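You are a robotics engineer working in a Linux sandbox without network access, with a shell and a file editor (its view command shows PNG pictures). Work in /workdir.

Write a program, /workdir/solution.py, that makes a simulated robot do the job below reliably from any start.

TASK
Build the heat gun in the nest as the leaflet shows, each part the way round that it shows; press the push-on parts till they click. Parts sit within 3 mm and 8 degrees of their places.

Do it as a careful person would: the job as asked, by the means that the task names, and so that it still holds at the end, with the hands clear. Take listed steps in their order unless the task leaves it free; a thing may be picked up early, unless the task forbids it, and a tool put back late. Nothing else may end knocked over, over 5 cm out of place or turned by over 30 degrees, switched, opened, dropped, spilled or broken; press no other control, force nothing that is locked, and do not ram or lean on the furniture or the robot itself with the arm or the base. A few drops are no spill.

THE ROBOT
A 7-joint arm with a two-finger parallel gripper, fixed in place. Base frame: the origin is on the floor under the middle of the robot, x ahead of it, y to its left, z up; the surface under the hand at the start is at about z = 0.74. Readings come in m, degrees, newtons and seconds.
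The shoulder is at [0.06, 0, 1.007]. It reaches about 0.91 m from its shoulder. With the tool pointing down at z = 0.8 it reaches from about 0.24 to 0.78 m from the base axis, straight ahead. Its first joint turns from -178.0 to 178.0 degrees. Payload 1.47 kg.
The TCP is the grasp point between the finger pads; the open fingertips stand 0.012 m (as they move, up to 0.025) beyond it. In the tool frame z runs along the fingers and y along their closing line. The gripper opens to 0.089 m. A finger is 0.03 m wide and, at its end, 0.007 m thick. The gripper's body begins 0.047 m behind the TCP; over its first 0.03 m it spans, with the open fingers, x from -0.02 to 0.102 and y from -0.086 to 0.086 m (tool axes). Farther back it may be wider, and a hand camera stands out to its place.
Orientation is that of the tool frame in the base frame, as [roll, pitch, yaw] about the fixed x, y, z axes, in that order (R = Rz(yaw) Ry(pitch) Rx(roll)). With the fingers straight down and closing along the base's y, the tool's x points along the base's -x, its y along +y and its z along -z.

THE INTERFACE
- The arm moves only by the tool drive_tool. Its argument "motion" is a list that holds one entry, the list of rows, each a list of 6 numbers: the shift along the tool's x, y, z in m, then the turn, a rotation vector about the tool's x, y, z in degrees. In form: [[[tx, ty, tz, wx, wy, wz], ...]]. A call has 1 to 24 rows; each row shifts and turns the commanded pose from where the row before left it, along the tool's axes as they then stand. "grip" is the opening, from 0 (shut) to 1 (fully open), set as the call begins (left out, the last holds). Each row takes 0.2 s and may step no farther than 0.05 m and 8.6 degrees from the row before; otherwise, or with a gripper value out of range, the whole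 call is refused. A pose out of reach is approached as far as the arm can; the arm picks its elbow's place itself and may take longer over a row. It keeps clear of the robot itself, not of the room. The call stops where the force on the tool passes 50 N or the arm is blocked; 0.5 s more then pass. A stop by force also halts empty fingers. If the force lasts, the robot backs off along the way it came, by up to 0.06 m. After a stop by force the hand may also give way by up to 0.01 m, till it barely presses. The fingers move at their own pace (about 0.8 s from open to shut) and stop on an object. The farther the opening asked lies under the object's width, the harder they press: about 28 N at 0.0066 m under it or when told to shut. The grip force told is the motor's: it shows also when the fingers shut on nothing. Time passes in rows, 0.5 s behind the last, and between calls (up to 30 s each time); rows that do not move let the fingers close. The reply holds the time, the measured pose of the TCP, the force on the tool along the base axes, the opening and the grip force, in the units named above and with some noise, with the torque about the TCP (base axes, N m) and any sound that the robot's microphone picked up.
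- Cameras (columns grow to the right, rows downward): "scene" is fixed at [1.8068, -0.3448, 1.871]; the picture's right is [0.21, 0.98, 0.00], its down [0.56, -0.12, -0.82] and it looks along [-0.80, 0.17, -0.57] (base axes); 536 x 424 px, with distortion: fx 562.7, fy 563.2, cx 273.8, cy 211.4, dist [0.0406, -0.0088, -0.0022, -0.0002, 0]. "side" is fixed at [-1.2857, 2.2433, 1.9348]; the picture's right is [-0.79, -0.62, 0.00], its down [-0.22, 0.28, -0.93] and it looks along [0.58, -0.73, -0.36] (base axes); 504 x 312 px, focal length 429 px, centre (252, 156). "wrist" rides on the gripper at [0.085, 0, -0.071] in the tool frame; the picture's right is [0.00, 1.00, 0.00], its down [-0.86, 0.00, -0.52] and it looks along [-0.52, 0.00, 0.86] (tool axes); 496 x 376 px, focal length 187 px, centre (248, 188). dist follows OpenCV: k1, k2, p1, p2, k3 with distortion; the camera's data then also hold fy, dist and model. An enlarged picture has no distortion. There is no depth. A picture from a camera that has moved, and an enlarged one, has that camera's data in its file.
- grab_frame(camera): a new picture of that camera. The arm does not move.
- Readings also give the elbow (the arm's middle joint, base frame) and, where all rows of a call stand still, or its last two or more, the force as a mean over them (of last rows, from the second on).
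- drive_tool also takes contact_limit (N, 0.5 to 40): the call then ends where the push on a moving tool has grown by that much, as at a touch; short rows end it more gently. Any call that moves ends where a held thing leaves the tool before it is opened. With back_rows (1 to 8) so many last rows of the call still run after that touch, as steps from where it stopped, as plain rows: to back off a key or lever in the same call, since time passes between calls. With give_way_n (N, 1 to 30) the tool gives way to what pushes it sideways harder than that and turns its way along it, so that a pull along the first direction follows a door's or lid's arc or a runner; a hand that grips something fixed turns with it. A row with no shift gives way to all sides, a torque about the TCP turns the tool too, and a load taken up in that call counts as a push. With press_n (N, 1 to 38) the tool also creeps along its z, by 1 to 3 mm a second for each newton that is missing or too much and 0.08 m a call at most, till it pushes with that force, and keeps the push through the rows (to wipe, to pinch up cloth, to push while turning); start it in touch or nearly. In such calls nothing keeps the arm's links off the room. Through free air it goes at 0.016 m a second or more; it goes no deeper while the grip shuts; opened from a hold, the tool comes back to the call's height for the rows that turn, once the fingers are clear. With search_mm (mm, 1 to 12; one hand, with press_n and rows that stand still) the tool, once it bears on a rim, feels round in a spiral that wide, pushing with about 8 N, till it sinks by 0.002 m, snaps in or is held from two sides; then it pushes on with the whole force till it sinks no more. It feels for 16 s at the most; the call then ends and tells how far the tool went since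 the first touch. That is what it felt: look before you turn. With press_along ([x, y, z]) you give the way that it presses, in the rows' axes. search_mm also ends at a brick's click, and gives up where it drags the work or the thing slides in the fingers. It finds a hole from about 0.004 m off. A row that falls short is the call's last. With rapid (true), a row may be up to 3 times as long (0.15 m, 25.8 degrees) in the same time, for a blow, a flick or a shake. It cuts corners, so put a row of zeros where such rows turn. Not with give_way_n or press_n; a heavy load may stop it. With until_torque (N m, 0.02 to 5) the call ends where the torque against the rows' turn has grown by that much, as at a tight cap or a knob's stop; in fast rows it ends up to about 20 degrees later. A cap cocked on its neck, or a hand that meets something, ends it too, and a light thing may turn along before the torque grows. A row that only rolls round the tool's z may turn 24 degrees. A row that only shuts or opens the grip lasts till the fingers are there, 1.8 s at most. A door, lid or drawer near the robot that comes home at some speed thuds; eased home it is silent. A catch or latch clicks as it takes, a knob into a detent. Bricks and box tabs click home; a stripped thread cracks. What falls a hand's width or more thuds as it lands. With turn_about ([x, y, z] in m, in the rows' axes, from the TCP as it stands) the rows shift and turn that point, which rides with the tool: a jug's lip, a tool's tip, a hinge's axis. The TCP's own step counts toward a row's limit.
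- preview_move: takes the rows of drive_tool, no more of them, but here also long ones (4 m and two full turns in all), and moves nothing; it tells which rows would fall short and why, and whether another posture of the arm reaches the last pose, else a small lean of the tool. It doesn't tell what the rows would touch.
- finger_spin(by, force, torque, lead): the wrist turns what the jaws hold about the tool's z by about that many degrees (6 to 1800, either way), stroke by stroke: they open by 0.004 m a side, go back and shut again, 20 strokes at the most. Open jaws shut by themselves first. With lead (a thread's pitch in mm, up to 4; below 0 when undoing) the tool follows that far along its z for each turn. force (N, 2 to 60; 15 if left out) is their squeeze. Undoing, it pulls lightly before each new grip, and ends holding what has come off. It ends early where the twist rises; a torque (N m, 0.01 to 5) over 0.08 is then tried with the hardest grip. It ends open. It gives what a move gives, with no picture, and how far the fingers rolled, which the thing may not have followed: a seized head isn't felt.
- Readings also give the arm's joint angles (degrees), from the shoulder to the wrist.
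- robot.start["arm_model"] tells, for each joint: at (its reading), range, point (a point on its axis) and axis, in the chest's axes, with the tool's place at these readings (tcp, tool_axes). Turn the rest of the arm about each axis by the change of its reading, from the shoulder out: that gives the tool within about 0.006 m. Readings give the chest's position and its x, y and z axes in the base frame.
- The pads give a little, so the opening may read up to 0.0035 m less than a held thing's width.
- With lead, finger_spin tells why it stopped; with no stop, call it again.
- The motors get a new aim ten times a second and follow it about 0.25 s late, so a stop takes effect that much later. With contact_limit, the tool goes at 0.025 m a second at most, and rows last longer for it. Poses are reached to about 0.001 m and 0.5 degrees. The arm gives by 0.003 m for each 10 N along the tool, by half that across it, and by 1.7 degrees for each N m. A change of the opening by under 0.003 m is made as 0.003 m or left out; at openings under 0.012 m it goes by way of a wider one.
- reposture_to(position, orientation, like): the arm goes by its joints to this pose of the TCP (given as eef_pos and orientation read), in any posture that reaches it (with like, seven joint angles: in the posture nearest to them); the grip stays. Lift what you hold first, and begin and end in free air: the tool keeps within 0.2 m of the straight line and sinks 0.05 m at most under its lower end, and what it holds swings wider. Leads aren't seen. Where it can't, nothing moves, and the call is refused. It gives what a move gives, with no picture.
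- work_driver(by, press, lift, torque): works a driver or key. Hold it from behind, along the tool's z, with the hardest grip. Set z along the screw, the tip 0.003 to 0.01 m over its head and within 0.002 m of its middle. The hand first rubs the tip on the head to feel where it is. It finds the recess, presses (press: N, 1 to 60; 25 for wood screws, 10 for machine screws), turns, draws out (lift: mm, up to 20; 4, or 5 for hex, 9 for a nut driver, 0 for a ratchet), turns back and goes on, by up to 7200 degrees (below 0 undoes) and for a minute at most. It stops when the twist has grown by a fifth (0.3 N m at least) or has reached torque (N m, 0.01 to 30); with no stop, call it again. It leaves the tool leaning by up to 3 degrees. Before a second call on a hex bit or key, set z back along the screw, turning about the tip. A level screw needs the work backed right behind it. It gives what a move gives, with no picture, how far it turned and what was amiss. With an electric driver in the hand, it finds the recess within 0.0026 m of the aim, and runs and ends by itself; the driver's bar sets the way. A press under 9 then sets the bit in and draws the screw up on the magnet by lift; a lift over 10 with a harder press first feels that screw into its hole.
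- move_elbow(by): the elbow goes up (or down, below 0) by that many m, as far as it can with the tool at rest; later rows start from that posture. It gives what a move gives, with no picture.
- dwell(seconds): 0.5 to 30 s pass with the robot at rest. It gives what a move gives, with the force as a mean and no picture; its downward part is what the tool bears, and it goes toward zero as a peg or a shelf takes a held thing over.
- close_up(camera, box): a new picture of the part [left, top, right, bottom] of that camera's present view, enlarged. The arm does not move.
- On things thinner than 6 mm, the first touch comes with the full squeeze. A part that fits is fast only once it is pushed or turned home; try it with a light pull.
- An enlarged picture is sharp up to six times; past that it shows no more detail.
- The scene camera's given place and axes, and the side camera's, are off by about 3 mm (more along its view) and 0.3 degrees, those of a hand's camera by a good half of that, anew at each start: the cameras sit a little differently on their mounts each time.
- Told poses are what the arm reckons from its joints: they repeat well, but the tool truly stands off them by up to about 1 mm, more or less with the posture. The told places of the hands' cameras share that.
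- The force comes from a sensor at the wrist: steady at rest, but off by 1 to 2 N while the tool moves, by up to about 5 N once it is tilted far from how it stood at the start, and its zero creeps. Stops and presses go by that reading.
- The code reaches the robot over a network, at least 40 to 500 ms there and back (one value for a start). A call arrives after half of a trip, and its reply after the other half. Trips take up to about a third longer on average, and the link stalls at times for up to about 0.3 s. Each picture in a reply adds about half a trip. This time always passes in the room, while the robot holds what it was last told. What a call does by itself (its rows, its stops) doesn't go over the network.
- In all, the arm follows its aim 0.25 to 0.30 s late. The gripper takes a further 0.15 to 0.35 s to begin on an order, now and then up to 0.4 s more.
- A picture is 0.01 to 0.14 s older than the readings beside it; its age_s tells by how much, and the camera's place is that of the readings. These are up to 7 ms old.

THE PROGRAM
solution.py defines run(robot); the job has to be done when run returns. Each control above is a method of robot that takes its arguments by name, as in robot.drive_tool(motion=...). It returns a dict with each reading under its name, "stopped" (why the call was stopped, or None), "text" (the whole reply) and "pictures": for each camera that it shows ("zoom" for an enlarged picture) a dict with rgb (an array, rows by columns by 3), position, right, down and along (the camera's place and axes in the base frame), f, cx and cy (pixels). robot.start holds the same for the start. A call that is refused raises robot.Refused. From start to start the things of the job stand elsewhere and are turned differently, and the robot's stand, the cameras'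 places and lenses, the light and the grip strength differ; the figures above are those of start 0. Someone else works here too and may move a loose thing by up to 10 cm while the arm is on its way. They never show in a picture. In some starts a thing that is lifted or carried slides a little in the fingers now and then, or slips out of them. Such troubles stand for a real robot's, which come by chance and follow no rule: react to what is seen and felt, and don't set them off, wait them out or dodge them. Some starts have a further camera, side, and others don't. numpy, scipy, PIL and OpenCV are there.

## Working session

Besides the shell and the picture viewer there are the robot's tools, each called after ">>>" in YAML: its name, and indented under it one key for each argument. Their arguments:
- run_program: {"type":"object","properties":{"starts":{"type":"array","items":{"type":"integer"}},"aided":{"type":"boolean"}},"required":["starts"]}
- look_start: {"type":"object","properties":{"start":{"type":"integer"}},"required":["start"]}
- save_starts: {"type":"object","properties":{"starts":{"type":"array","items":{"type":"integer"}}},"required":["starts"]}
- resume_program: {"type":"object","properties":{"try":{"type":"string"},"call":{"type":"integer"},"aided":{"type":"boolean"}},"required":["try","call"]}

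Start 0 reads:
time: 0.0
eef_pos: [0.4742, 0.2175, 1.0705]
orientation: [-180.0, 0.0, -180.0]
contact_force: [0.0, 0.0, 0.0]
torque: [0.0, 0.0, 0.0]
finger_gap: 0.0888
grasp_force: 0.1
joint angles: [27.9, -2.2, -0.2, 102.4, 0.0, 79.8, -152.3]
elbow: [0.0964, 0.0191, 1.3023]
chest position: [-0.0, 0.0, 1.007]
chest axes: [[1.0, -0.0002, 0.0], [0.0002, 1.0, 0.0], [0.0, 0.0, 1.0]]
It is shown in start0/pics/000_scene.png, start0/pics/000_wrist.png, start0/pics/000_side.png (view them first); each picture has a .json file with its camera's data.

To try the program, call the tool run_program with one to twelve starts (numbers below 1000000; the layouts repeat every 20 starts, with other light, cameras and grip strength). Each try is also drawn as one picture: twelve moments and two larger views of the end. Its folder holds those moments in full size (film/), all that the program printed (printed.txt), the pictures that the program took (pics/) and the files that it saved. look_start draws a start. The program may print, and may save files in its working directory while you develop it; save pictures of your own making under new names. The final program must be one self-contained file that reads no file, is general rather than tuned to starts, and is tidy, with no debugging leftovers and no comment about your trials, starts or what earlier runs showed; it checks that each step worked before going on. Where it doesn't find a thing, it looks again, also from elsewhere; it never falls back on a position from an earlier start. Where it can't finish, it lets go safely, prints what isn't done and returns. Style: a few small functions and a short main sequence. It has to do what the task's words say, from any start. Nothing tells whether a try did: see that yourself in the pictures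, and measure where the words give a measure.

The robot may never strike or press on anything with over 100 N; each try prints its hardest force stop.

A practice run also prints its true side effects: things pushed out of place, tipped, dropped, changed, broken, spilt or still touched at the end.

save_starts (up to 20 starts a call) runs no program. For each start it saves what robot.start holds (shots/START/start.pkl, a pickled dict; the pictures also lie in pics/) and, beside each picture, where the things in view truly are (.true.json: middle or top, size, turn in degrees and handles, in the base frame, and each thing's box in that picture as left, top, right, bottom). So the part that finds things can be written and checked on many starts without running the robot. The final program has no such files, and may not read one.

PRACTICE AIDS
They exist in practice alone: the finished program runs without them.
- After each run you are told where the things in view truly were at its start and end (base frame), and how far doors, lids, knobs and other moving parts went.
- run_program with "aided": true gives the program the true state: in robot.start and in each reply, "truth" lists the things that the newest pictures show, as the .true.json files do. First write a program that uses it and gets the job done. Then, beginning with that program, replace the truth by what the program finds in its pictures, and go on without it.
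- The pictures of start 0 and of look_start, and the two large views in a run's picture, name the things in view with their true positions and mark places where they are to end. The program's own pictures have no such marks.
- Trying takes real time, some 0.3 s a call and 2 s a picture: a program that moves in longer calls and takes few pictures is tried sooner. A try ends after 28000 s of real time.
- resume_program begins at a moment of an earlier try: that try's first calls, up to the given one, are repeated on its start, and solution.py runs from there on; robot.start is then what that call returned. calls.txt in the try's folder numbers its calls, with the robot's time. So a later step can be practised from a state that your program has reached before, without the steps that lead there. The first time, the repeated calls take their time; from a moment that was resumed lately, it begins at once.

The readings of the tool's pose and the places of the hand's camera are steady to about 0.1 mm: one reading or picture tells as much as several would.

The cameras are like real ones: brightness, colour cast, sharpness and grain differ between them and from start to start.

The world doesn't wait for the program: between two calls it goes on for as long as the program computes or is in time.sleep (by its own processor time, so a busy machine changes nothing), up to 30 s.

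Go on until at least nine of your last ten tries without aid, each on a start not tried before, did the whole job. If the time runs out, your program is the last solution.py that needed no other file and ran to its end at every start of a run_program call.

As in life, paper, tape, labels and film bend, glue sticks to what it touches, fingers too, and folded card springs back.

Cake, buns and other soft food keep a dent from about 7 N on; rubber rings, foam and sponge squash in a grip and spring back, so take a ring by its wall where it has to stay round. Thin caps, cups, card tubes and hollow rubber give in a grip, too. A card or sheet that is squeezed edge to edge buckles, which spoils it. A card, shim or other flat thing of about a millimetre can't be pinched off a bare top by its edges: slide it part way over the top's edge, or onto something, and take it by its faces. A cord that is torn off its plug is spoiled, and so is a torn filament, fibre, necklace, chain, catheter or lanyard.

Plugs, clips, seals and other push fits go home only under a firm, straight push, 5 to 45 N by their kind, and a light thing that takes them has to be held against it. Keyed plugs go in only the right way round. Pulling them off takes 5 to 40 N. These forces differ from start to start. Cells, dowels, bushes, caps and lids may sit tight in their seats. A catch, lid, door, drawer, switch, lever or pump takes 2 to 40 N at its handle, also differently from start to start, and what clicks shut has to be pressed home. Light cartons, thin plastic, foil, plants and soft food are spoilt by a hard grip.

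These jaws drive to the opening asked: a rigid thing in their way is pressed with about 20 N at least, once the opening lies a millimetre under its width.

```bash
cd /workdir; ls -laR . | head -50; cat start0/pics/*.json; nproc; free -g; python3 -c "import cv2,scipy,numpy;print(cv2.__version__,scipy.__version__,numpy.__version__)"
```

```text
.:
total 16
drwxr-xr-x  4 agent agent 4096 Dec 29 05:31 .
drwxr-xr-x 22 root  root  4096 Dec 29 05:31 ..
drwxr-xr-x  2 agent agent 4096 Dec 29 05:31 pics
drwxr-xr-x  3 agent agent 4096 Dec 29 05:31 start0

./pics:
total 8
drwxr-xr-x 2 agent agent 4096 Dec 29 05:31 .
drwxr-xr-x 4 agent agent 4096 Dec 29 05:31 ..

./start0:
total 12
drwxr-xr-x 3 agent agent 4096 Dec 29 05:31 .
drwxr-xr-x 4 agent agent 4096 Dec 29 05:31 ..
drwxr-xr-x 2 agent agent 4096 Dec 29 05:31 pics

./start0/pics:
total 876
drwxr-xr-x 2 agent agent   4096 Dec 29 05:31 .
drwxr-xr-x 3 agent agent   4096 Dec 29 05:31 ..
-rw-r--r-- 1 agent agent    277 Jan  1  1970 000_scene.json
-rw-r--r-- 1 agent agent 320181 Jan  1  1970 000_scene.png
-rw-r--r-- 1 agent agent    198 Jan  1  1970 000_side.json
-rw-r--r-- 1 agent agent 259434 Jan  1  1970 000_side.png
-rw-r--r-- 1 agent agent    193 Jan  1  1970 000_wrist.json
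-rw-r--r-- 1 agent agent 287546 Jan  1  1970 000_wrist.png
{"position": [1.8068, -0.3448, 1.871], "right": [0.2082, 0.9781, 0.0], "down": [0.5576, -0.1187, -0.8216], "along": [-0.8036, 0.1711, -0.5701], "f": 562.7, "cx": 273.8, "cy": 211.4, "fy": 563.2, "dist": [0.0406, -0.0088, -0.0022, -0.0002, 0], "model": "radial", "age_s": 0.104}{"position": [-1.2857, 2.2433, 1.9348], "right": [-0.7859, -0.6184, 0.0], "down": [-0.2203, 0.28, -0.9344], "along": [0.5778, -0.7343, -0.3563], "f": 428.6, "cx": 252.0, "cy": 156.0, "age_s": 0.071}{"position": [0.3895, 0.2174, 1.1423], "right": [0.0001, 1.0, -0.0011], "down": [0.856, 0.0005, 0.5169], "along": [0.5169, -0.001, -0.856], "f": 187.3, "cx": 248.0, "cy": 188.0, "age_s": 0.047}2
               total        used        free      shared  buff/cache   available
Mem:               3           0           3           0           0           3
Swap:              0           0           0
4.12.0 1.16.1 2.3.5
```

View /workdir/start0/pics/000_scene.png

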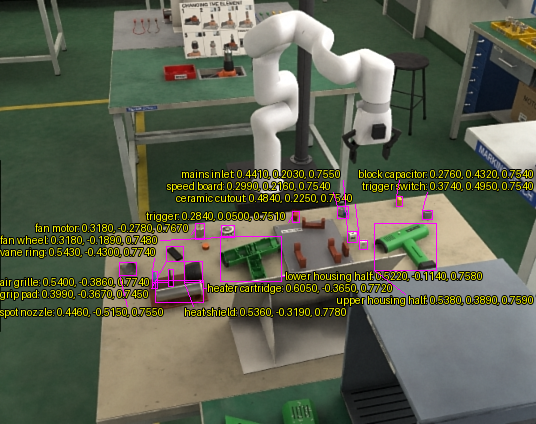

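View /workdir/start0/pics/000_wrist.png

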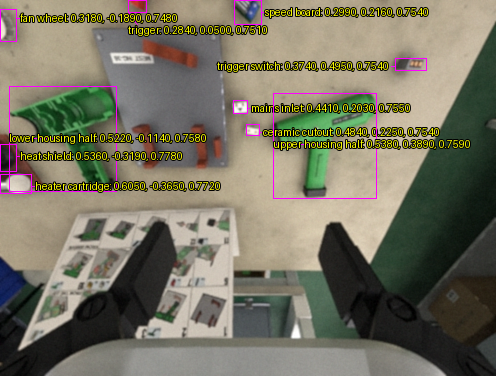

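View /workdir/start0/pics/000_side.png

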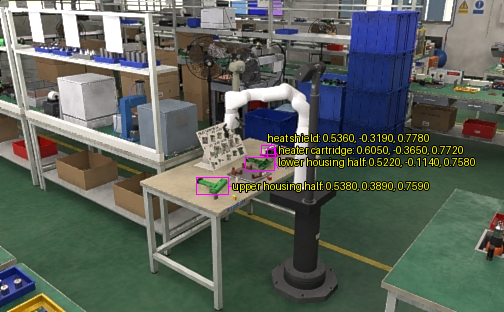

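>>> save_starts:
  starts: [0,1,2,3,4,5,6,7,8,9,10,11,12,13,14,15,16,17,18,19]

```text
shots/0: start.pkl, pics/000_scene.true.json, pics/000_wrist.true.json, pics/000_side.true.json
shots/1: start.pkl, pics/000_scene.true.json, pics/000_wrist.true.json, pics/000_side.true.json
shots/2: start.pkl, pics/000_scene.true.json, pics/000_wrist.true.json, pics/000_side.true.json
shots/3: start.pkl, pics/000_scene.true.json, pics/000_wrist.true.json, pics/000_side.true.json
shots/4: start.pkl, pics/000_scene.true.json, pics/000_wrist.true.json, pics/000_side.true.json
shots/5: start.pkl, pics/000_scene.true.json, pics/000_wrist.true.json
shots/6: start.pkl, pics/000_scene.true.json, pics/000_wrist.true.json
shots/7: start.pkl, pics/000_scene.true.json, pics/000_wrist.true.json, pics/000_side.true.json
shots/8: start.pkl, pics/000_scene.true.json, pics/000_wrist.true.json, pics/000_side.true.json
shots/9: start.pkl, pics/000_scene.true.json, pics/000_wrist.true.json, pics/000_side.true.json
shots/10: start.pkl, pics/000_scene.true.json, pics/000_wrist.true.json, pics/000_side.true.json
shots/11: start.pkl, pics/000_scene.true.json, pics/000_wrist.true.json
shots/12: start.pkl, pics/000_scene.true.json, pics/000_wrist.true.json, pics/000_side.true.json
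shots/13: start.pkl, pics/000_scene.true.json, pics/000_wrist.true.json, pics/000_side.true.json
shots/14: start.pkl, pics/000_scene.true.json, pics/000_wrist.true.json, pics/000_side.true.json
shots/15: start.pkl, pics/000_scene.true.json, pics/000_wrist.true.json, pics/000_side.true.json
shots/16: start.pkl, pics/000_scene.true.json, pics/000_wrist.true.json
shots/17: start.pkl, pics/000_scene.true.json, pics/000_wrist.true.json
shots/18: start.pkl, pics/000_scene.true.json, pics/000_wrist.true.json, pics/000_side.true.json
shots/19: start.pkl, pics/000_scene.true.json, pics/000_wrist.true.json, pics/000_side.true.json
```

>>> look_start:
  start: 1

```text
time: 0.0
eef_pos: [0.4652, -0.2628, 1.0201]
orientation: [-180.0, 0.0, 180.0]
contact_force: [0.0, 0.0, 0.0]
torque: [0.0, 0.0, 0.0]
finger_gap: 0.0887
grasp_force: 0.0
joint angles: [-29.5, 0.9, -3.5, 107.1, 0.1, 72.0, 147.0]
elbow: [0.108, -0.0309, 1.299]
chest position: [-0.0001, 0.0001, 1.007]
chest axes: [[1.0, 0.0, 0.0], [0.0, 1.0, 0.0], [0.0, 0.0, 1.0]]
pictures: runs/002_start1/pics/000_scene.png, runs/002_start1/pics/000_wrist.png, runs/002_start1/pics/000_side.png
```

```bash
cd /workdir; cat shots/0/pics/000_scene.true.json; echo; python3 -c "
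import pickle
s=pickle.load(open('shots/0/start.pkl','rb'))
for k,v in s.items():
    if k=='pictures':
        for c,p in v.items(): print(c,{a:(b if a!='rgb' else b.shape) for a,b in p.items()})
    else: print(k,v)
"
```

```text
{"time_s": 0.0, "things": [{"name": "lower housing half", "centre": [0.522, -0.114, 0.758], "size": [0.189, 0.199, 0.036], "yaw": 105.0, "tilt": 0, "foot_top_z": [0.74, 0.776], "box": [220, 236, 281, 281]}, {"name": "air grille", "centre": [0.54, -0.386, 0.774], "size": [0.05, 0.05, 0.006], "yaw": 5.0, "tilt": 90, "foot_top_z": [0.749, 0.799], "box": [168, 269, 173, 286]}, {"name": "vane ring", "centre": [0.543, -0.43, 0.774], "size": [0.05, 0.05, 0.008], "yaw": 2.0, "tilt": 90, "foot_top_z": [0.749, 0.799], "box": [152, 271, 157, 288]}, {"name": "heater cartridge", "centre": [0.605, -0.365, 0.772], "size": [0.043, 0.043, 0.128], "yaw": -2.0, "tilt": 90, "foot_top_z": [0.75, 0.793], "box": [155, 280, 203, 302]}, {"name": "fan motor", "centre": [0.318, -0.278, 0.767], "size": [0.028, 0.028, 0.055], "yaw": 133.0, "tilt": 0, "foot_top_z": [0.74, 0.795], "box": [195, 223, 204, 239]}, {"name": "ceramic cutout", "centre": [0.484, 0.225, 0.754], "size": [0.024, 0.012, 0.028], "yaw": 78.0, "tilt": 0, "foot_top_z": [0.74, 0.768], "box": [359, 240, 367, 249]}, {"name": "trigger switch", "centre": [0.374, 0.495, 0.754], "size": [0.016, 0.026, 0.028], "yaw": -2.0, "tilt": 0, "foot_top_z": [0.74, 0.768], "box": [422, 210, 432, 219]}, {"name": "speed board", "centre": [0.299, 0.216, 0.754], "size": [0.026, 0.032, 0.029], "yaw": 143.0, "tilt": 0, "foot_top_z": [0.74, 0.769], "box": [337, 206, 348, 218]}, {"name": "block capacitor", "centre": [0.276, 0.432, 0.754], "size": [0.026, 0.012, 0.028], "yaw": -7.0, "tilt": 0, "foot_top_z": [0.74, 0.768], "box": [396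, 196, 402, 206]}, {"name": "mains inlet", "centre": [0.441, 0.203, 0.755], "size": [0.024, 0.017, 0.03], "yaw": 95.0, "tilt": 0, "foot_top_z": [0.74, 0.77], "box": [347, 231, 357, 242]}, {"name": "trigger", "centre": [0.284, 0.05, 0.751], "size": [0.026, 0.03, 0.023], "yaw": 57.0, "tilt": 0, "foot_top_z": [0.74, 0.763], "box": [292, 211, 299, 222]}, {"name": "fan wheel", "centre": [0.318, -0.189, 0.748], "size": [0.042, 0.042, 0.016], "yaw": -149.0, "tilt": 0, "foot_top_z": [0.74, 0.756], "box": [221, 225, 234, 237]}, {"name": "upper housing half", "centre": [0.538, 0.389, 0.759], "size": [0.189, 0.199, 0.037], "yaw": 109.0, "tilt": 0, "foot_top_z": [0.74, 0.777], "box": [374, 223, 436, 270]}, {"name": "heat shield", "centre": [0.536, -0.319, 0.778], "size": [0.056, 0.056, 0.044], "yaw": -86.0, "tilt": 90, "foot_top_z": [0.75, 0.806], "box": [184, 261, 202, 282]}, {"name": "spot nozzle", "centre": [0.446, -0.515, 0.755], "size": [0.04, 0.039, 0.054], "yaw": -49.0, "tilt": 110, "foot_top_z": [0.727, 0.782], "box": [119, 262, 136, 275]}, {"name": "grip pad", "centre": [0.399, -0.367, 0.745], "size": [0.039, 0.068, 0.011], "yaw": -49.0, "tilt": 0, "foot_top_z": [0.74, 0.751], "box": [166, 246, 183, 261]}]}
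stopped None
text time: 0.0
eef_pos: [0.4742, 0.2175, 1.0705]
orientation: [-180.0, 0.0, -180.0]
contact_force: [0.0, 0.0, 0.0]
torque: [0.0, 0.0, 0.0]
finger_gap: 0.0888
grasp_force: 0.1
joint angles: [27.9, -2.2, -0.2, 102.4, 0.0, 79.8, -152.3]
elbow: [0.0964, 0.0191, 1.3023]
chest position: [-0.0, 0.0, 1.007]
chest axes: [[1.0, -0.0002, 0.0], [0.0002, 1.0, 0.0], [0.0, 0.0, 1.0]]
time 0.0
eef_pos [0.4742, 0.2175, 1.0705]
orientation [-180.0, 0.0, -180.0]
contact_force [0.0, 0.0, 0.0]
torque [0.0, 0.0, 0.0]
finger_gap 0.0888
grasp_force 0.1
joint angles [27.9, -2.2, -0.2, 102.4, 0.0, 79.8, -152.3]
elbow [0.0964, 0.0191, 1.3023]
chest position [-0.0, 0.0, 1.007]
chest axes [[1.0, -0.0002, 0.0], [0.0002, 1.0, 0.0], [0.0, 0.0, 1.0]]
scene {'position': array([ 1.8068, -0.3448,  1.871 ]), 'right': array([0.2082, 0.9781, 0.    ]), 'down': array([ 0.5576, -0.1187, -0.8216]), 'along': array([-0.8036,  0.1711, -0.5701]), 'f': 562.7, 'cx': 273.8, 'cy': 211.4, 'fy': 563.2, 'dist': array([ 0.0406, -0.0088, -0.0022, -0.0002,  0.    ]), 'model': 'radial', 'age_s': 0.104, 'rgb': (424, 536, 3)}
wrist {'position': array([0.3895, 0.2174, 1.1423]), 'right': array([ 1.0e-04,  1.0e+00, -1.1e-03]), 'down': array([8.560e-01, 5.000e-04, 5.169e-01]), 'along': array([ 0.5169, -0.001 , -0.856 ]), 'f': 187.3, 'cx': 248.0, 'cy': 188.0, 'age_s': 0.047, 'rgb': (376, 496, 3)}
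side {'position': array([-1.2857,  2.2433,  1.9348]), 'right': array([-0.7859, -0.6184,  0.    ]), 'down': array([-0.2203,  0.28  , -0.9344]), 'along': array([ 0.5778, -0.7343, -0.3563]), 'f': 428.6, 'cx': 252.0, 'cy': 156.0, 'age_s': 0.071, 'rgb': (312, 504, 3)}
arm_model {'at': [27.9, -2.2, -0.18, 102.41, -0.01, 79.8, -152.27], 'range': [[-175.0, 175.0], [-116.0, 118.0], [-175.0, 175.0], [-3.0, 181.0], [-175.0, 175.0], [-95.0, 178.0], [-175.0, 175.0]], 'point': [[0.06, 0.0, 0.0], [0.06, 0.0, 0.0], [0.05, -0.0053, 0.2928], [0.0965, 0.0191, 0.2948], [0.407, 0.1823, 0.3104], [0.407, 0.1823, 0.3104], [0.4743, 0.2176, 0.2134]], 'axis': [[0.0, 0.0, 1.0], [-0.4679, 0.8838, 0.0], [-0.034, -0.018, 0.9993], [-0.4651, 0.8852, 0.0001], [0.8712, 0.4578, -0.1772], [-0.4652, 0.8852, 0.0], [-0.0001, -0.0001, -1.0]], 'slides': [False, False, False, False, False, False, False], 'tcp': [0.4743, 0.2176, 0.0636], 'tool_axes': [[-1.0, 0.0002, 0.0001], [0.0002, 1.0, -0.0001], [-0.0001, -0.0001, -1.0]]}
```

View /workdir/runs/002_start1/pics/000_scene.png

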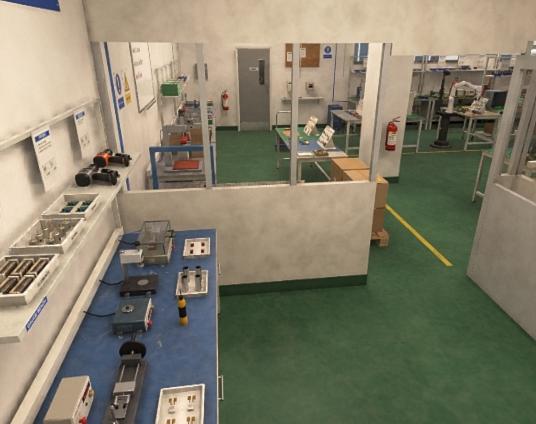

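```bash
cd /workdir; mkdir -p dev v; cat > dev/mont.py <<'E'
import pickle,cv2,numpy as np
for cam in ['scene','wrist']:
  for h in range(2):
    ims=[]
    for i in range(h*10,h*10+10):
        s=pickle.load(open(f'shots/{i}/start.pkl','rb'))
        p=s['pictures'][cam]
        print(i,cam,p['rgb'].shape,p['f'],p['cx'],p['cy'],p.get('dist'),p.get('model'),p['position'],s['eef_pos'],s['orientation'],s['chest position'])
        im=cv2.resize(p['rgb'][...,::-1],(496,376));cv2.putText(im,str(i),(5,25),0,1,(0,0,255),2);ims.append(im)
    ims+= [ims[0]*0]*2
    cv2.imwrite(f'v/m_{cam}{h}.png',np.vstack([np.hstack(ims[k*4:k*4+4]) for k in range(3)]))
E
python3 dev/mont.py
```

```text
0 scene (424, 536, 3) 562.7 273.8 211.4 [ 0.0406 -0.0088 -0.0022 -0.0002  0.    ] radial [ 1.8068 -0.3448  1.871 ] [0.4742, 0.2175, 1.0705] [-180.0, 0.0, -180.0] [-0.0, 0.0, 1.007]
1 scene (424, 536, 3) 396.2 273.8 211.4 [ 0.0406 -0.0088 -0.0022 -0.0002  0.    ] radial [-4.9131 -8.1922  2.162 ] [0.4652, -0.2628, 1.0201] [-180.0, 0.0, 180.0] [-0.0001, 0.0001, 1.007]
2 scene (424, 536, 3) 562.7 273.8 211.4 [ 0.0406 -0.0088 -0.0022 -0.0002  0.    ] radial [-0.5896  1.7912  2.201 ] [0.386, 0.3687, 1.0782] [-180.0, 0.0, -179.9] [-0.0, -0.0002, 1.0071]
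3 scene (424, 536, 3) 562.7 273.8 211.4 [ 0.0406 -0.0088 -0.0022 -0.0002  0.    ] radial [-5.5365 -8.6098  1.9241] [0.4655, -0.2611, 1.0258] [-180.0, 0.0, 179.9] [-0.0, -0.0001, 1.007]
4 scene (424, 536, 3) 415.5 273.8 211.4 [ 0.0406 -0.0088 -0.0022 -0.0002  0.    ] radial [-5.4325 -7.5609  1.8921] [0.4376, 0.0238, 1.075] [-180.0, 0.1, -180.0] [0.0002, 0.0001, 1.0069]
5 scene (424, 536, 3) 212.8 273.8 211.4 [ 0.0406 -0.0088 -0.0022 -0.0002  0.    ] radial [0.4  0.5  1.45] [0.4578, 0.0683, 0.999] [179.9, 0.0, -179.9] [-0.0001, 0.0, 1.007]
6 scene (424, 536, 3) 273.8 273.8 211.4 [ 0.0406 -0.0088 -0.0022 -0.0002  0.    ] radial [ 0.05 -0.65  1.45] [0.408, 0.2185, 1.0367] [-180.0, 0.0, -180.0] [-0.0, -0.0001, 1.007]
7 scene (424, 536, 3) 562.7 273.8 211.4 [ 0.0406 -0.0088 -0.0022 -0.0002  0.    ] radial [1.0028 1.086  2.1121] [0.4527, 0.0957, 1.0295] [180.0, -0.1, 180.0] [-0.0001, 0.0, 1.0069]
8 scene (424, 536, 3) 562.7 273.8 211.4 [ 0.0406 -0.0088 -0.0022 -0.0002  0.    ] radial [-1.2596  2.1697  2.302 ] [0.4241, 0.3251, 1.0149] [179.9, 0.0, 179.9] [-0.0, 0.0002, 1.0069]
9 scene (424, 536, 3) 432.5 273.8 211.4 [ 0.0406 -0.0088 -0.0022 -0.0002  0.    ] radial [-5.384  -7.6902  1.8256] [0.4628, -0.0078, 0.9977] [-180.0, 0.0, -179.9] [-0.0, 0.0001, 1.0069]
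10 scene (424, 536, 3) 562.7 273.8 211.4 [ 0.0406 -0.0088 -0.0022 -0.0002  0.    ] radial [-5.4078 -8.5987  1.9419] [0.4907, -0.1851, 1.0383] [179.9, 0.0, -180.0] [-0.0, -0.0, 1.0071]
11 scene (424, 536, 3) 241.2 273.8 211.4 [ 0.0406 -0.0088 -0.0022 -0.0002  0.    ] radial [ 0.05 -0.65  1.45] [0.3798, 0.376, 1.089] [180.0, 0.2, 180.0] [0.0, -0.0001, 1.007]
12 scene (424, 536, 3) 562.7 273.8 211.4 [ 0.0406 -0.0088 -0.0022 -0.0002  0.    ] radial [-0.7228  1.7517  2.1474] [0.4248, 0.0395, 1.0617] [180.0, 0.0, 179.9] [0.0001, -0.0, 1.007]
13 scene (424, 536, 3) 562.7 273.8 211.4 [ 0.0406 -0.0088 -0.0022 -0.0002  0.    ] radial [0.4758 1.0757 2.1134] [0.3928, -0.2457, 1.0439] [-179.9, 0.1, -180.0] [-0.0, -0.0001, 1.0069]
14 scene (424, 536, 3) 414.4 273.8 211.4 [ 0.0406 -0.0088 -0.0022 -0.0002  0.    ] radial [-4.9485 -8.2878  2.3365] [0.286, -0.2596, 1.0946] [-180.0, 0.0, -180.0] [0.0001, 0.0, 1.0068]
15 scene (424, 536, 3) 562.7 273.8 211.4 [ 0.0406 -0.0088 -0.0022 -0.0002  0.    ] radial [0.0419 1.4569 1.9208] [0.4229, 0.1329, 1.0275] [-180.0, 0.0, 179.9] [0.0001, -0.0, 1.0069]
16 scene (424, 536, 3) 272.1 273.8 211.4 [ 0.0406 -0.0088 -0.0022 -0.0002  0.    ] radial [0.05 0.65 1.29] [0.4551, 0.0835, 1.0407] [-179.9, 0.0, -180.0] [-0.0001, -0.0, 1.0071]
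17 scene (424, 536, 3) 215.6 273.8 211.4 [ 0.0406 -0.0088 -0.0022 -0.0002  0.    ] radial [0.05 0.5  1.29] [0.4406, -0.3025, 1.0413] [-179.8, 0.1, 180.0] [-0.0, 0.0001, 1.0071]
18 scene (424, 536, 3) 217.5 273.8 211.4 [ 0.0406 -0.0088 -0.0022 -0.0002  0.    ] radial [ 1.9948 -0.8581  2.3281] [0.384, -0.0778, 1.0839] [-180.0, 0.0, 180.0] [-0.0001, 0.0, 1.007]
19 scene (424, 536, 3) 562.7 273.8 211.4 [ 0.0406 -0.0088 -0.0022 -0.0002  0.    ] radial [1.5946 0.0851 2.3471] [0.3643, 0.2856, 1.1005] [180.0, 0.0, 180.0] [-0.0001, 0.0002, 1.0069]
0 wrist (376, 496, 3) 187.3 248.0 188.0 None None [0.3895 0.2174 1.1423] [0.4742, 0.2175, 1.0705] [-180.0, 0.0, -180.0] [-0.0, 0.0, 1.007]
1 wrist (376, 496, 3) 187.3 248.0 188.0 None None [ 0.3799 -0.2628  1.0918] [0.4652, -0.2628, 1.0201] [-180.0, 0.0, 180.0] [-0.0001, 0.0001, 1.007]
2 wrist (376, 496, 3) 187.3 248.0 188.0 None None [0.3009 0.3686 1.15  ] [0.386, 0.3687, 1.0782] [-180.0, 0.0, -179.9] [-0.0, -0.0002, 1.0071]
3 wrist (376, 496, 3) 187.3 248.0 188.0 None None [ 0.3806 -0.2611  1.098 ] [0.4655, -0.2611, 1.0258] [-180.0, 0.0, 179.9] [-0.0, -0.0001, 1.007]
4 wrist (376, 496, 3) 187.3 248.0 188.0 None None [0.3527 0.0234 1.1467] [0.4376, 0.0238, 1.075] [-180.0, 0.1, -180.0] [0.0002, 0.0001, 1.0069]
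5 wrist (376, 496, 3) 187.3 248.0 188.0 None None [0.3727 0.0682 1.0709] [0.4578, 0.0683, 0.999] [179.9, 0.0, -179.9] [-0.0001, 0.0, 1.007]
6 wrist (376, 496, 3) 187.3 248.0 188.0 None None [0.3229 0.2183 1.1082] [0.408, 0.2185, 1.0367] [-180.0, 0.0, -180.0] [-0.0, -0.0001, 1.007]
7 wrist (376, 496, 3) 187.3 248.0 188.0 None None [0.3677 0.0955 1.1014] [0.4527, 0.0957, 1.0295] [180.0, -0.1, 180.0] [-0.0001, 0.0, 1.0069]
8 wrist (376, 496, 3) 187.3 248.0 188.0 None None [0.3388 0.3252 1.0864] [0.4241, 0.3251, 1.0149] [179.9, 0.0, 179.9] [-0.0, 0.0002, 1.0069]
9 wrist (376, 496, 3) 187.3 248.0 188.0 None None [ 0.3779 -0.0078  1.0695] [0.4628, -0.0078, 0.9977] [-180.0, 0.0, -179.9] [-0.0, 0.0001, 1.0069]
10 wrist (376, 496, 3) 187.3 248.0 188.0 None None [ 0.4055 -0.1852  1.11  ] [0.4907, -0.1851, 1.0383] [179.9, 0.0, -180.0] [-0.0, -0.0, 1.0071]
11 wrist (376, 496, 3) 187.3 248.0 188.0 None None [0.2948 0.3759 1.1606] [0.3798, 0.376, 1.089] [180.0, 0.2, 180.0] [0.0, -0.0001, 1.007]
12 wrist (376, 496, 3) 187.3 248.0 188.0 None None [0.3397 0.0394 1.1334] [0.4248, 0.0395, 1.0617] [180.0, 0.0, 179.9] [0.0001, -0.0, 1.007]
13 wrist (376, 496, 3) 187.3 248.0 188.0 None None [ 0.3075 -0.2455  1.1156] [0.3928, -0.2457, 1.0439] [-179.9, 0.1, -180.0] [-0.0, -0.0001, 1.0069]
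14 wrist (376, 496, 3) 187.3 248.0 188.0 None None [ 0.201  -0.2598  1.1662] [0.286, -0.2596, 1.0946] [-180.0, 0.0, -180.0] [0.0001, 0.0, 1.0068]
15 wrist (376, 496, 3) 187.3 248.0 188.0 None None [0.3382 0.1327 1.0996] [0.4229, 0.1329, 1.0275] [-180.0, 0.0, 179.9] [0.0001, -0.0, 1.0069]
16 wrist (376, 496, 3) 187.3 248.0 188.0 None None [0.37   0.0837 1.1126] [0.4551, 0.0835, 1.0407] [-179.9, 0.0, -180.0] [-0.0001, -0.0, 1.0071]
17 wrist (376, 496, 3) 187.3 248.0 188.0 None None [ 0.3555 -0.302   1.1134] [0.4406, -0.3025, 1.0413] [-179.8, 0.1, 180.0] [-0.0, 0.0001, 1.0071]
18 wrist (376, 496, 3) 187.3 248.0 188.0 None None [ 0.2988 -0.0776  1.1555] [0.384, -0.0778, 1.0839] [-180.0, 0.0, 180.0] [-0.0001, 0.0, 1.007]
19 wrist (376, 496, 3) 187.3 248.0 188.0 None None [0.2791 0.2854 1.1724] [0.3643, 0.2856, 1.1005] [180.0, 0.0, 180.0] [-0.0001, 0.0002, 1.0069]
```

View /workdir/v/m_wrist0.png

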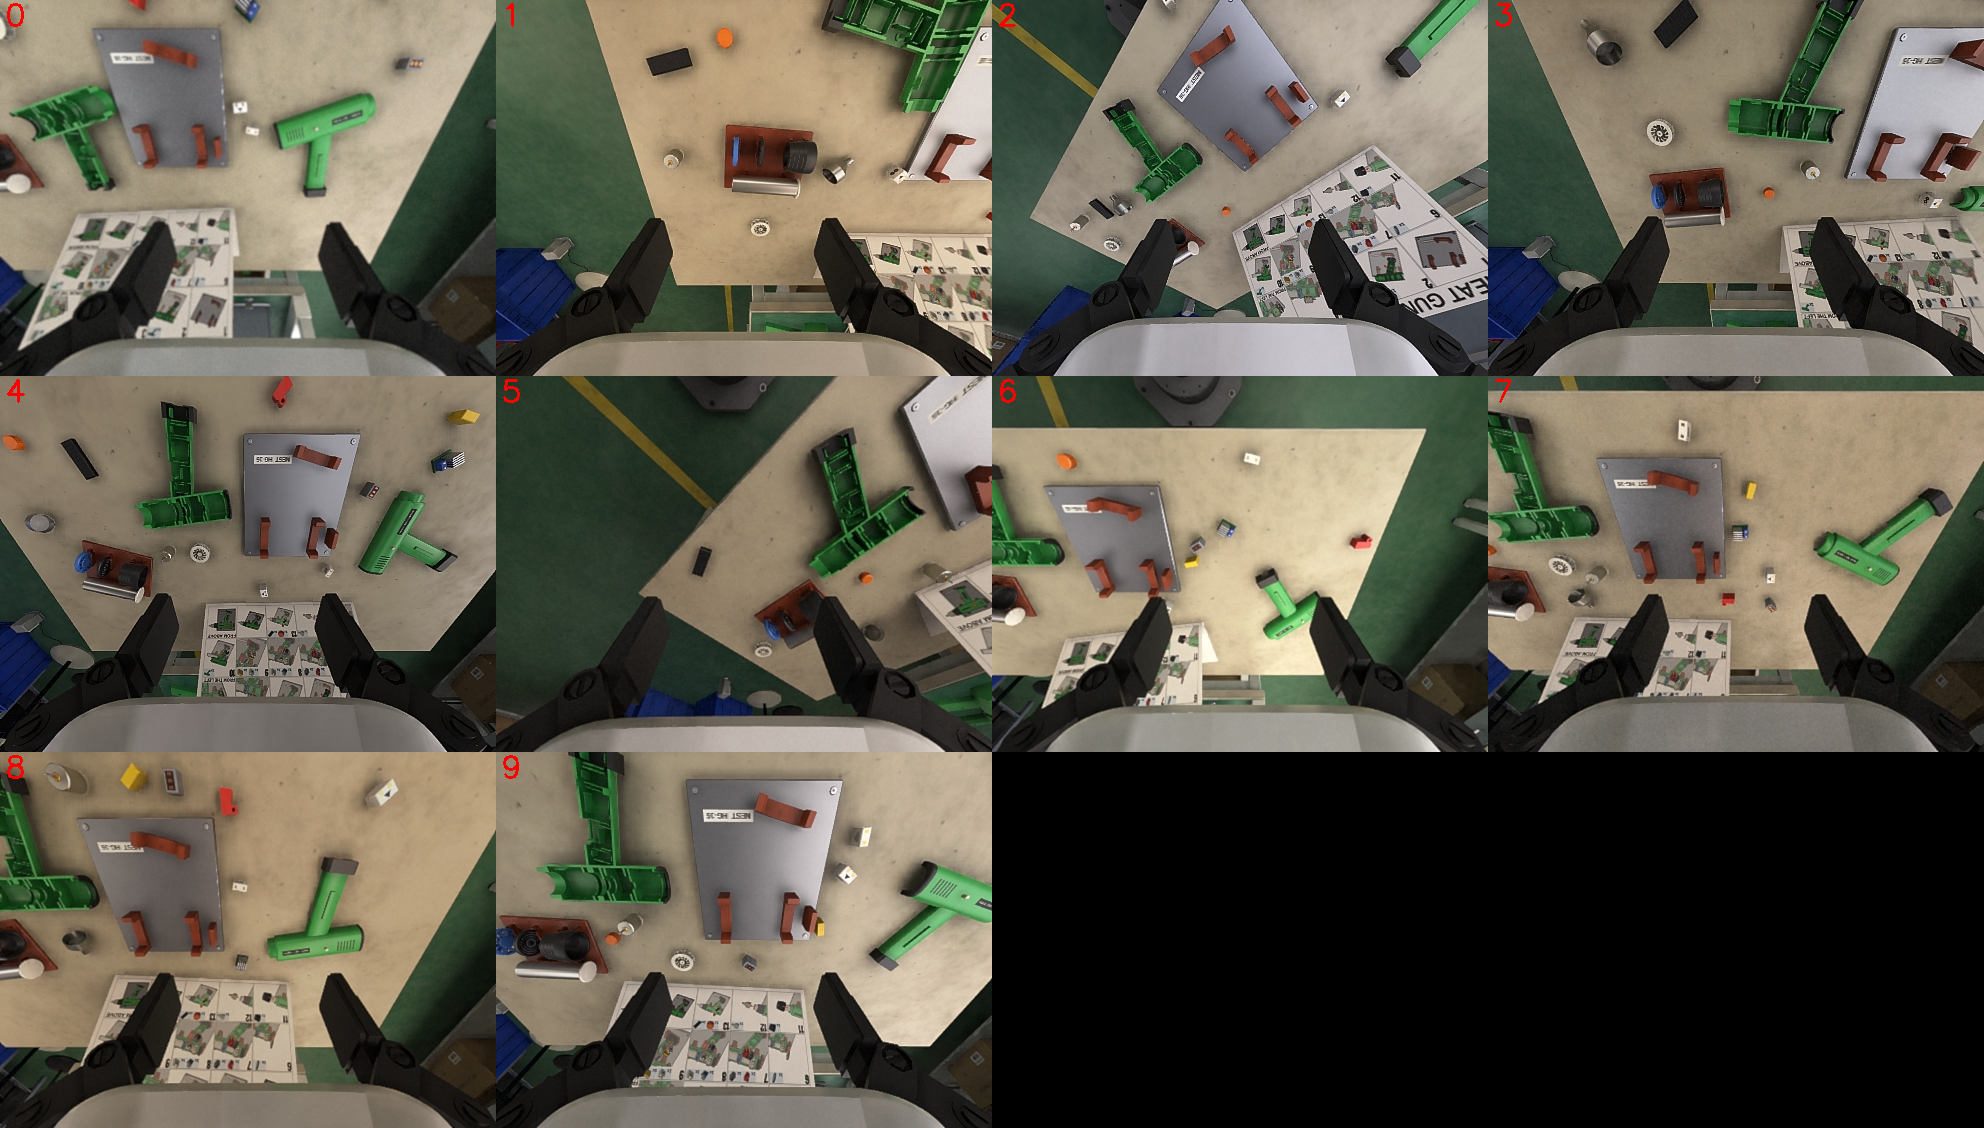

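View /workdir/v/m_wrist1.png

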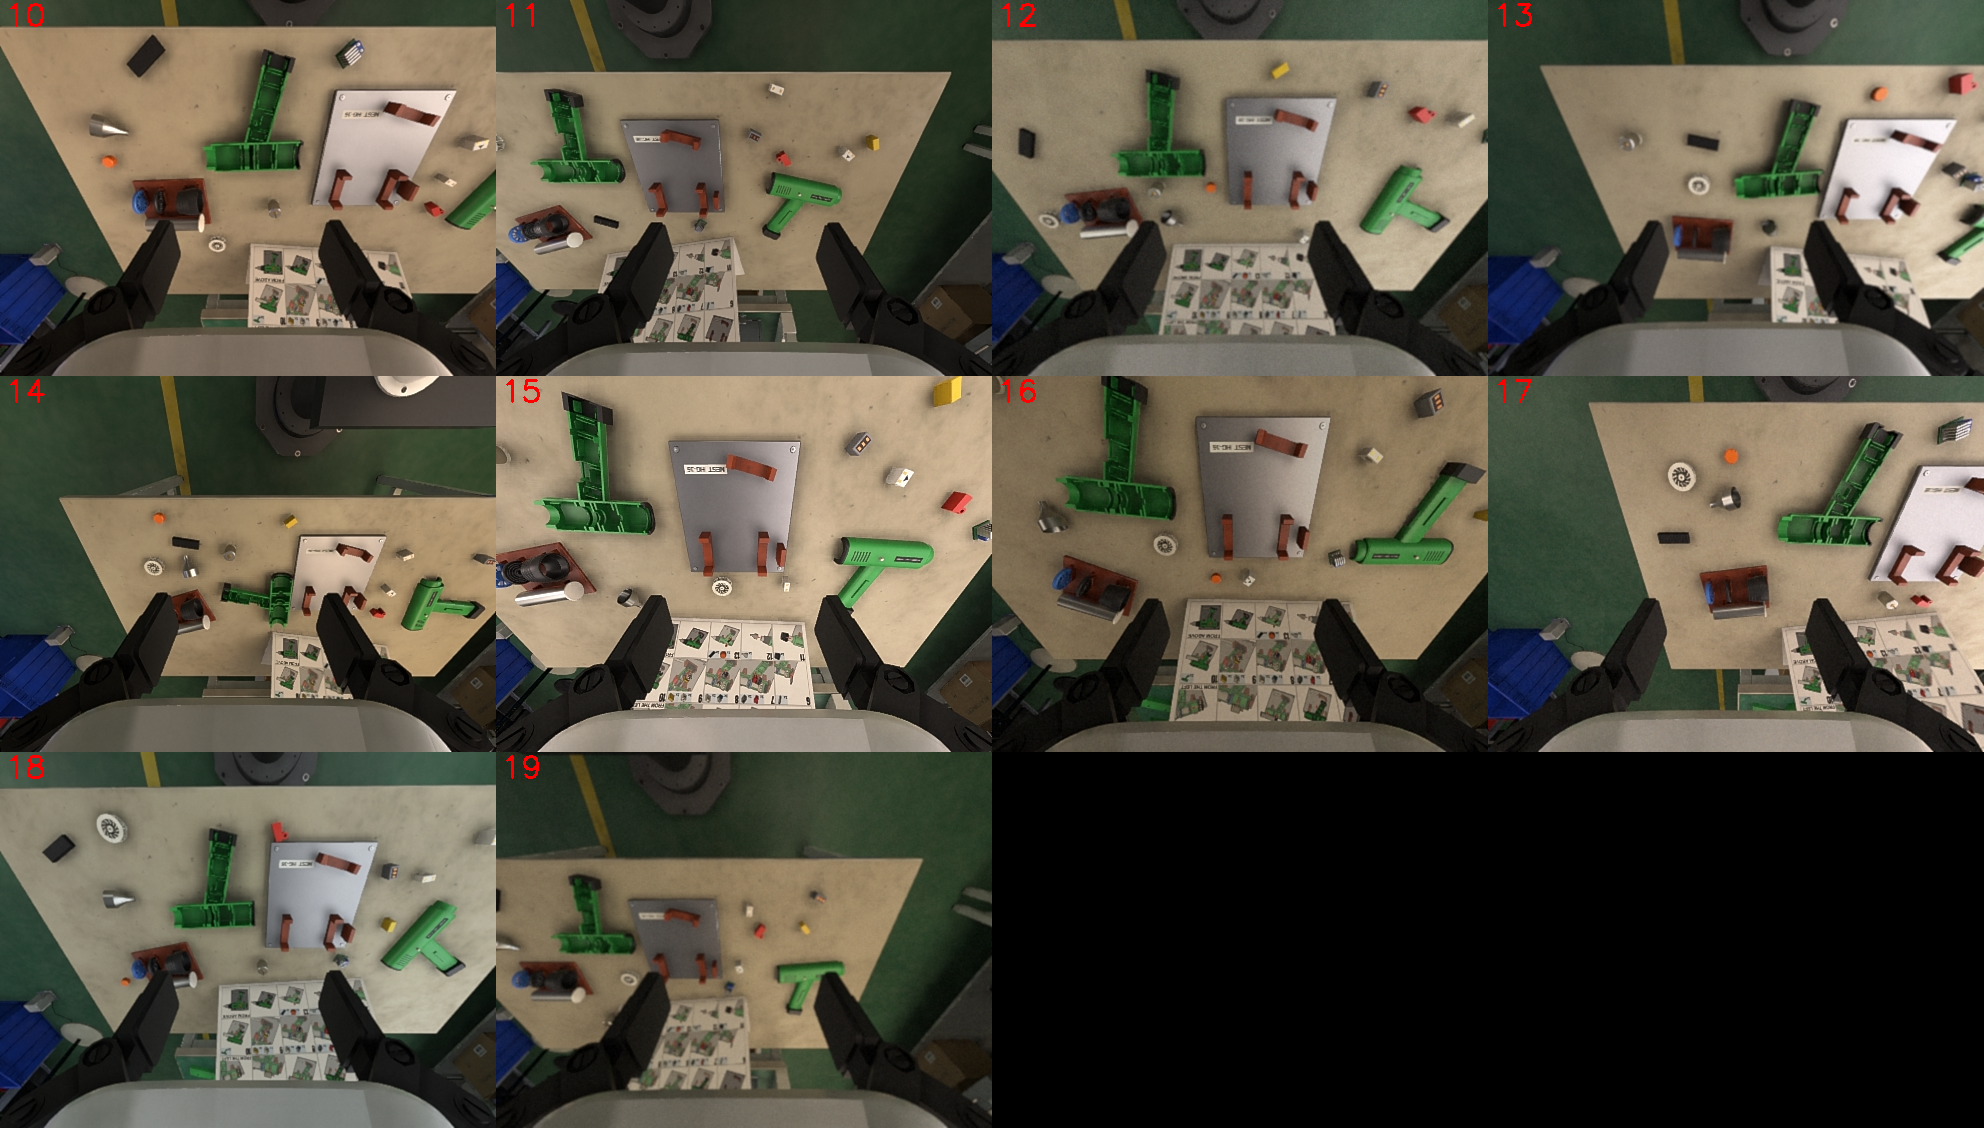

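View /workdir/v/m_scene0.png

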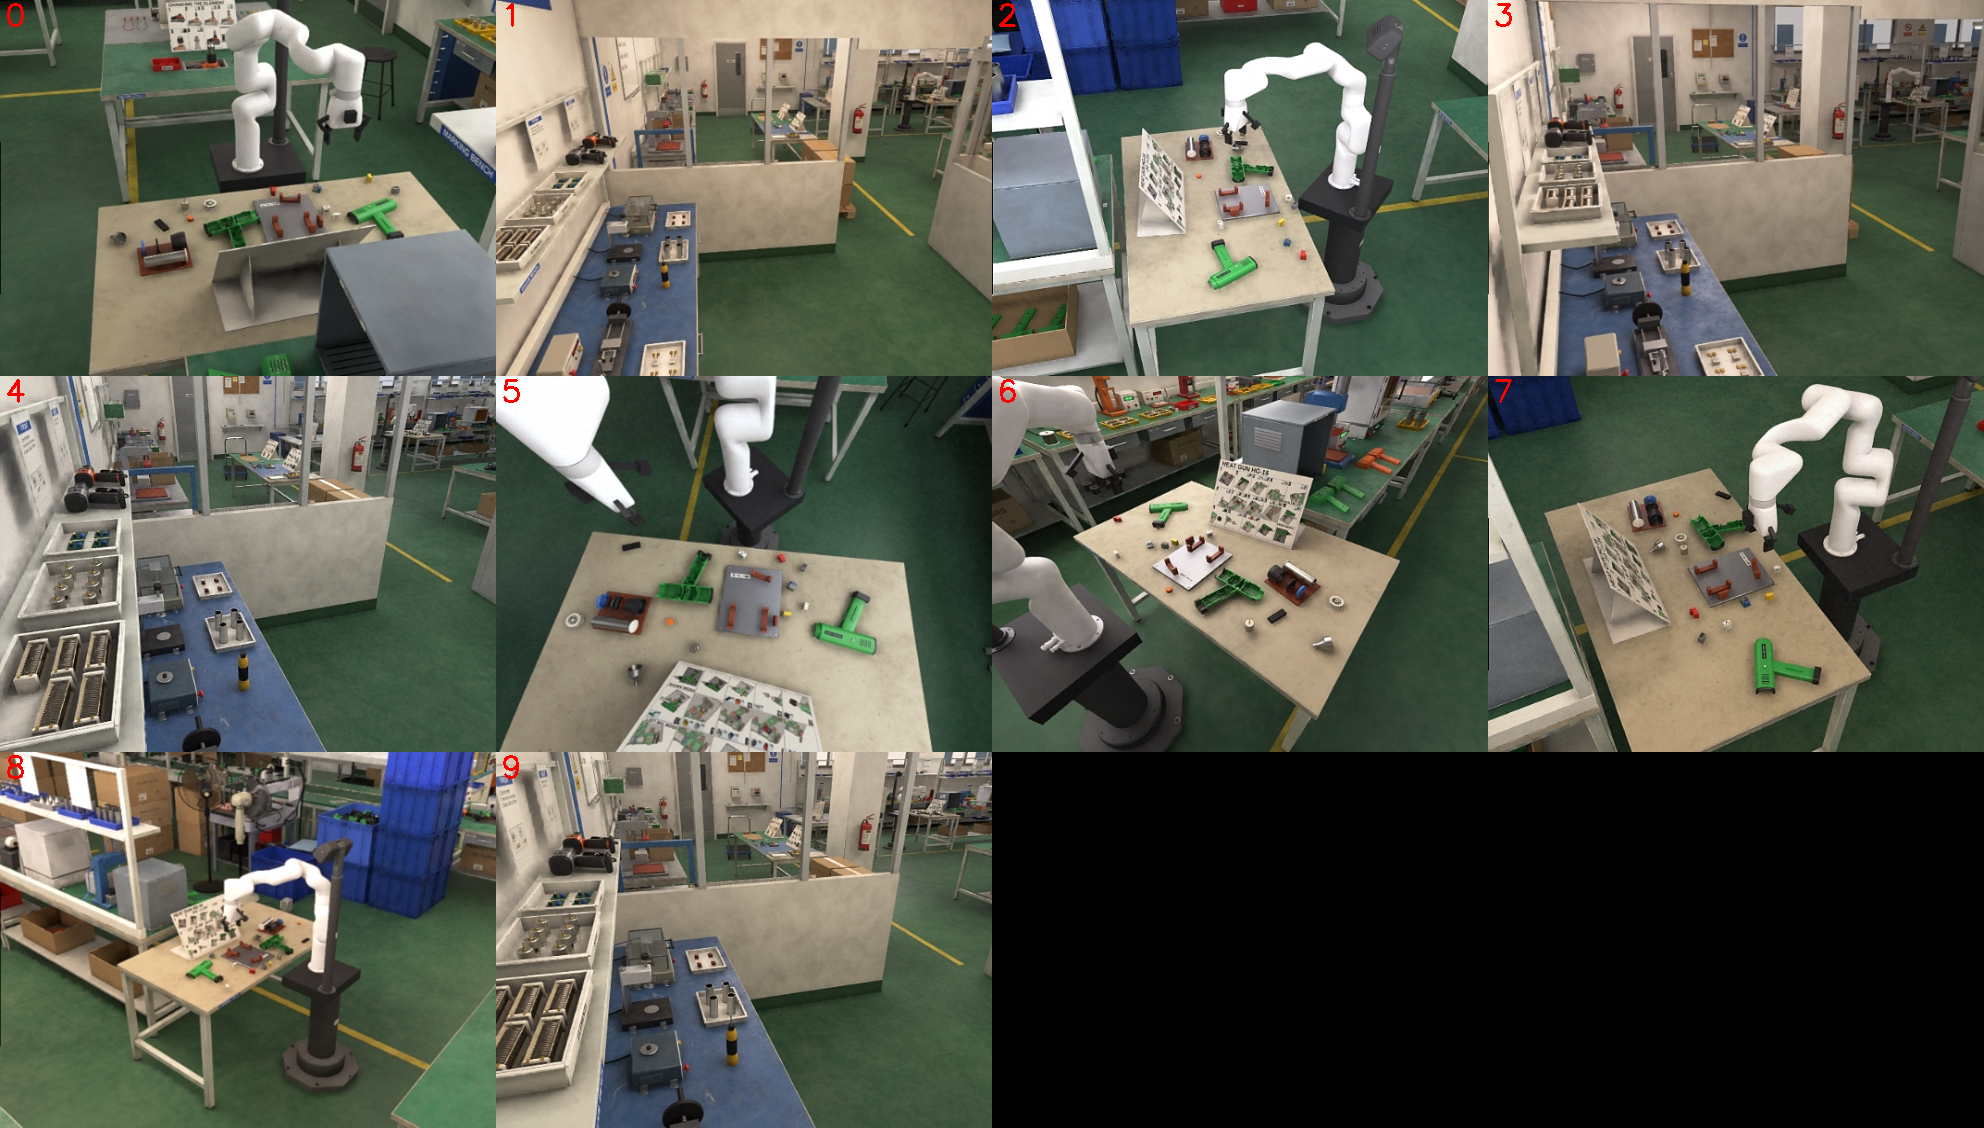

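```bash
cd /workdir; cat > dev/lib0.py <<'E'
import numpy as np, cv2, pickle, time, os, sys
from scipy.spatial.transform import Rotation as Rot
def RM(rpy): return Rot.from_euler('xyz',rpy,degrees=True).as_matrix()
def rv(v): return Rot.from_rotvec(np.radians(v)).as_matrix()
DOWN=RM([180,0,180])
CAM=np.array([0.085,0,-0.071]); CAMR=np.array([[0,1,0],[-0.856,0,-0.517],[-0.517,0,0.856]]).T
class Arm:
    def __init__(s,robot):
        s.r=robot; s.last=robot.start; s.n=0
    @property
    def p(s): return np.array(s.last['eef_pos'])
    @property
    def R(s): return RM(s.last['orientation'])
    def go(s,p,R=None,step=0.04,ang=8,pad=1,**kw):
        R=s.R if R is None else R
        p=np.array(p,float)
        for _ in range(6):
            p0,R0=s.p,s.R
            w=Rot.from_matrix(R0.T@R).as_rotvec()
            n=max(1,int(np.ceil(max(np.linalg.norm(p-p0)/step,np.degrees(np.linalg.norm(w))/ang))))
            rows=[]
            for i in range(min(n,24-pad)):
                Ri=R0@Rot.from_rotvec(w*i/n).as_matrix()
                rows.append([*(Ri.T@(p-p0)/n),*np.degrees(w/n)])
            rows+=[[0]*6]*pad
            s.last=s.r.drive_tool(motion=[[list(map(float,r)) for r in rows]],**kw)
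            if s.last['stopped']: print('STOP',s.last['stopped'])
            if n<=24-pad or s.last['stopped']: break
        return s.last
    def cam_to(s,c,R):
        return s.go(np.array(c)-R@CAM,R)
    def save(s,name,rep):
        pickle.dump(rep,open(name+'.pkl','wb'))
        for k,p in rep['pictures'].items(): cv2.imwrite(f'{name}_{k}.png',p['rgb'][...,::-1])
E
cat > dev/e1.py <<'E'
def run(robot):
    print(os.getcwd(), os.listdir('.'), sys.version, os.cpu_count(), os.path.exists('/workdir/dev'))
    a=Arm(robot)
    t=time.time()
    R=rv([0,-35,0])@DOWN
    a.cam_to([0.48,0.05,1.10],R)
    print(time.time()-t, a.last['text'], a.last['pictures'].keys(), a.last.keys())
    t=time.time()
    r=robot.grab_frame(camera='wrist'); a.save('g0',r); print(time.time()-t, r['text'])
    t=time.time()
    r=robot.close_up(camera='wrist',box=[124,50,372,238]); a.save('z0',r); print(time.time()-t, r['text'], {k:(v if k!='rgb' else v.shape) for k,v in r['pictures']['zoom'].items()})
    t=time.time()
    r=robot.close_up(camera='wrist',box=[200,100,280,180]); a.save('z1',r); print(time.time()-t, r['text'], {k:(v if k!='rgb' else v.shape) for k,v in r['pictures']['zoom'].items()})
E
cat dev/lib0.py dev/e1.py > solution.py
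```

```text
(no output)
```

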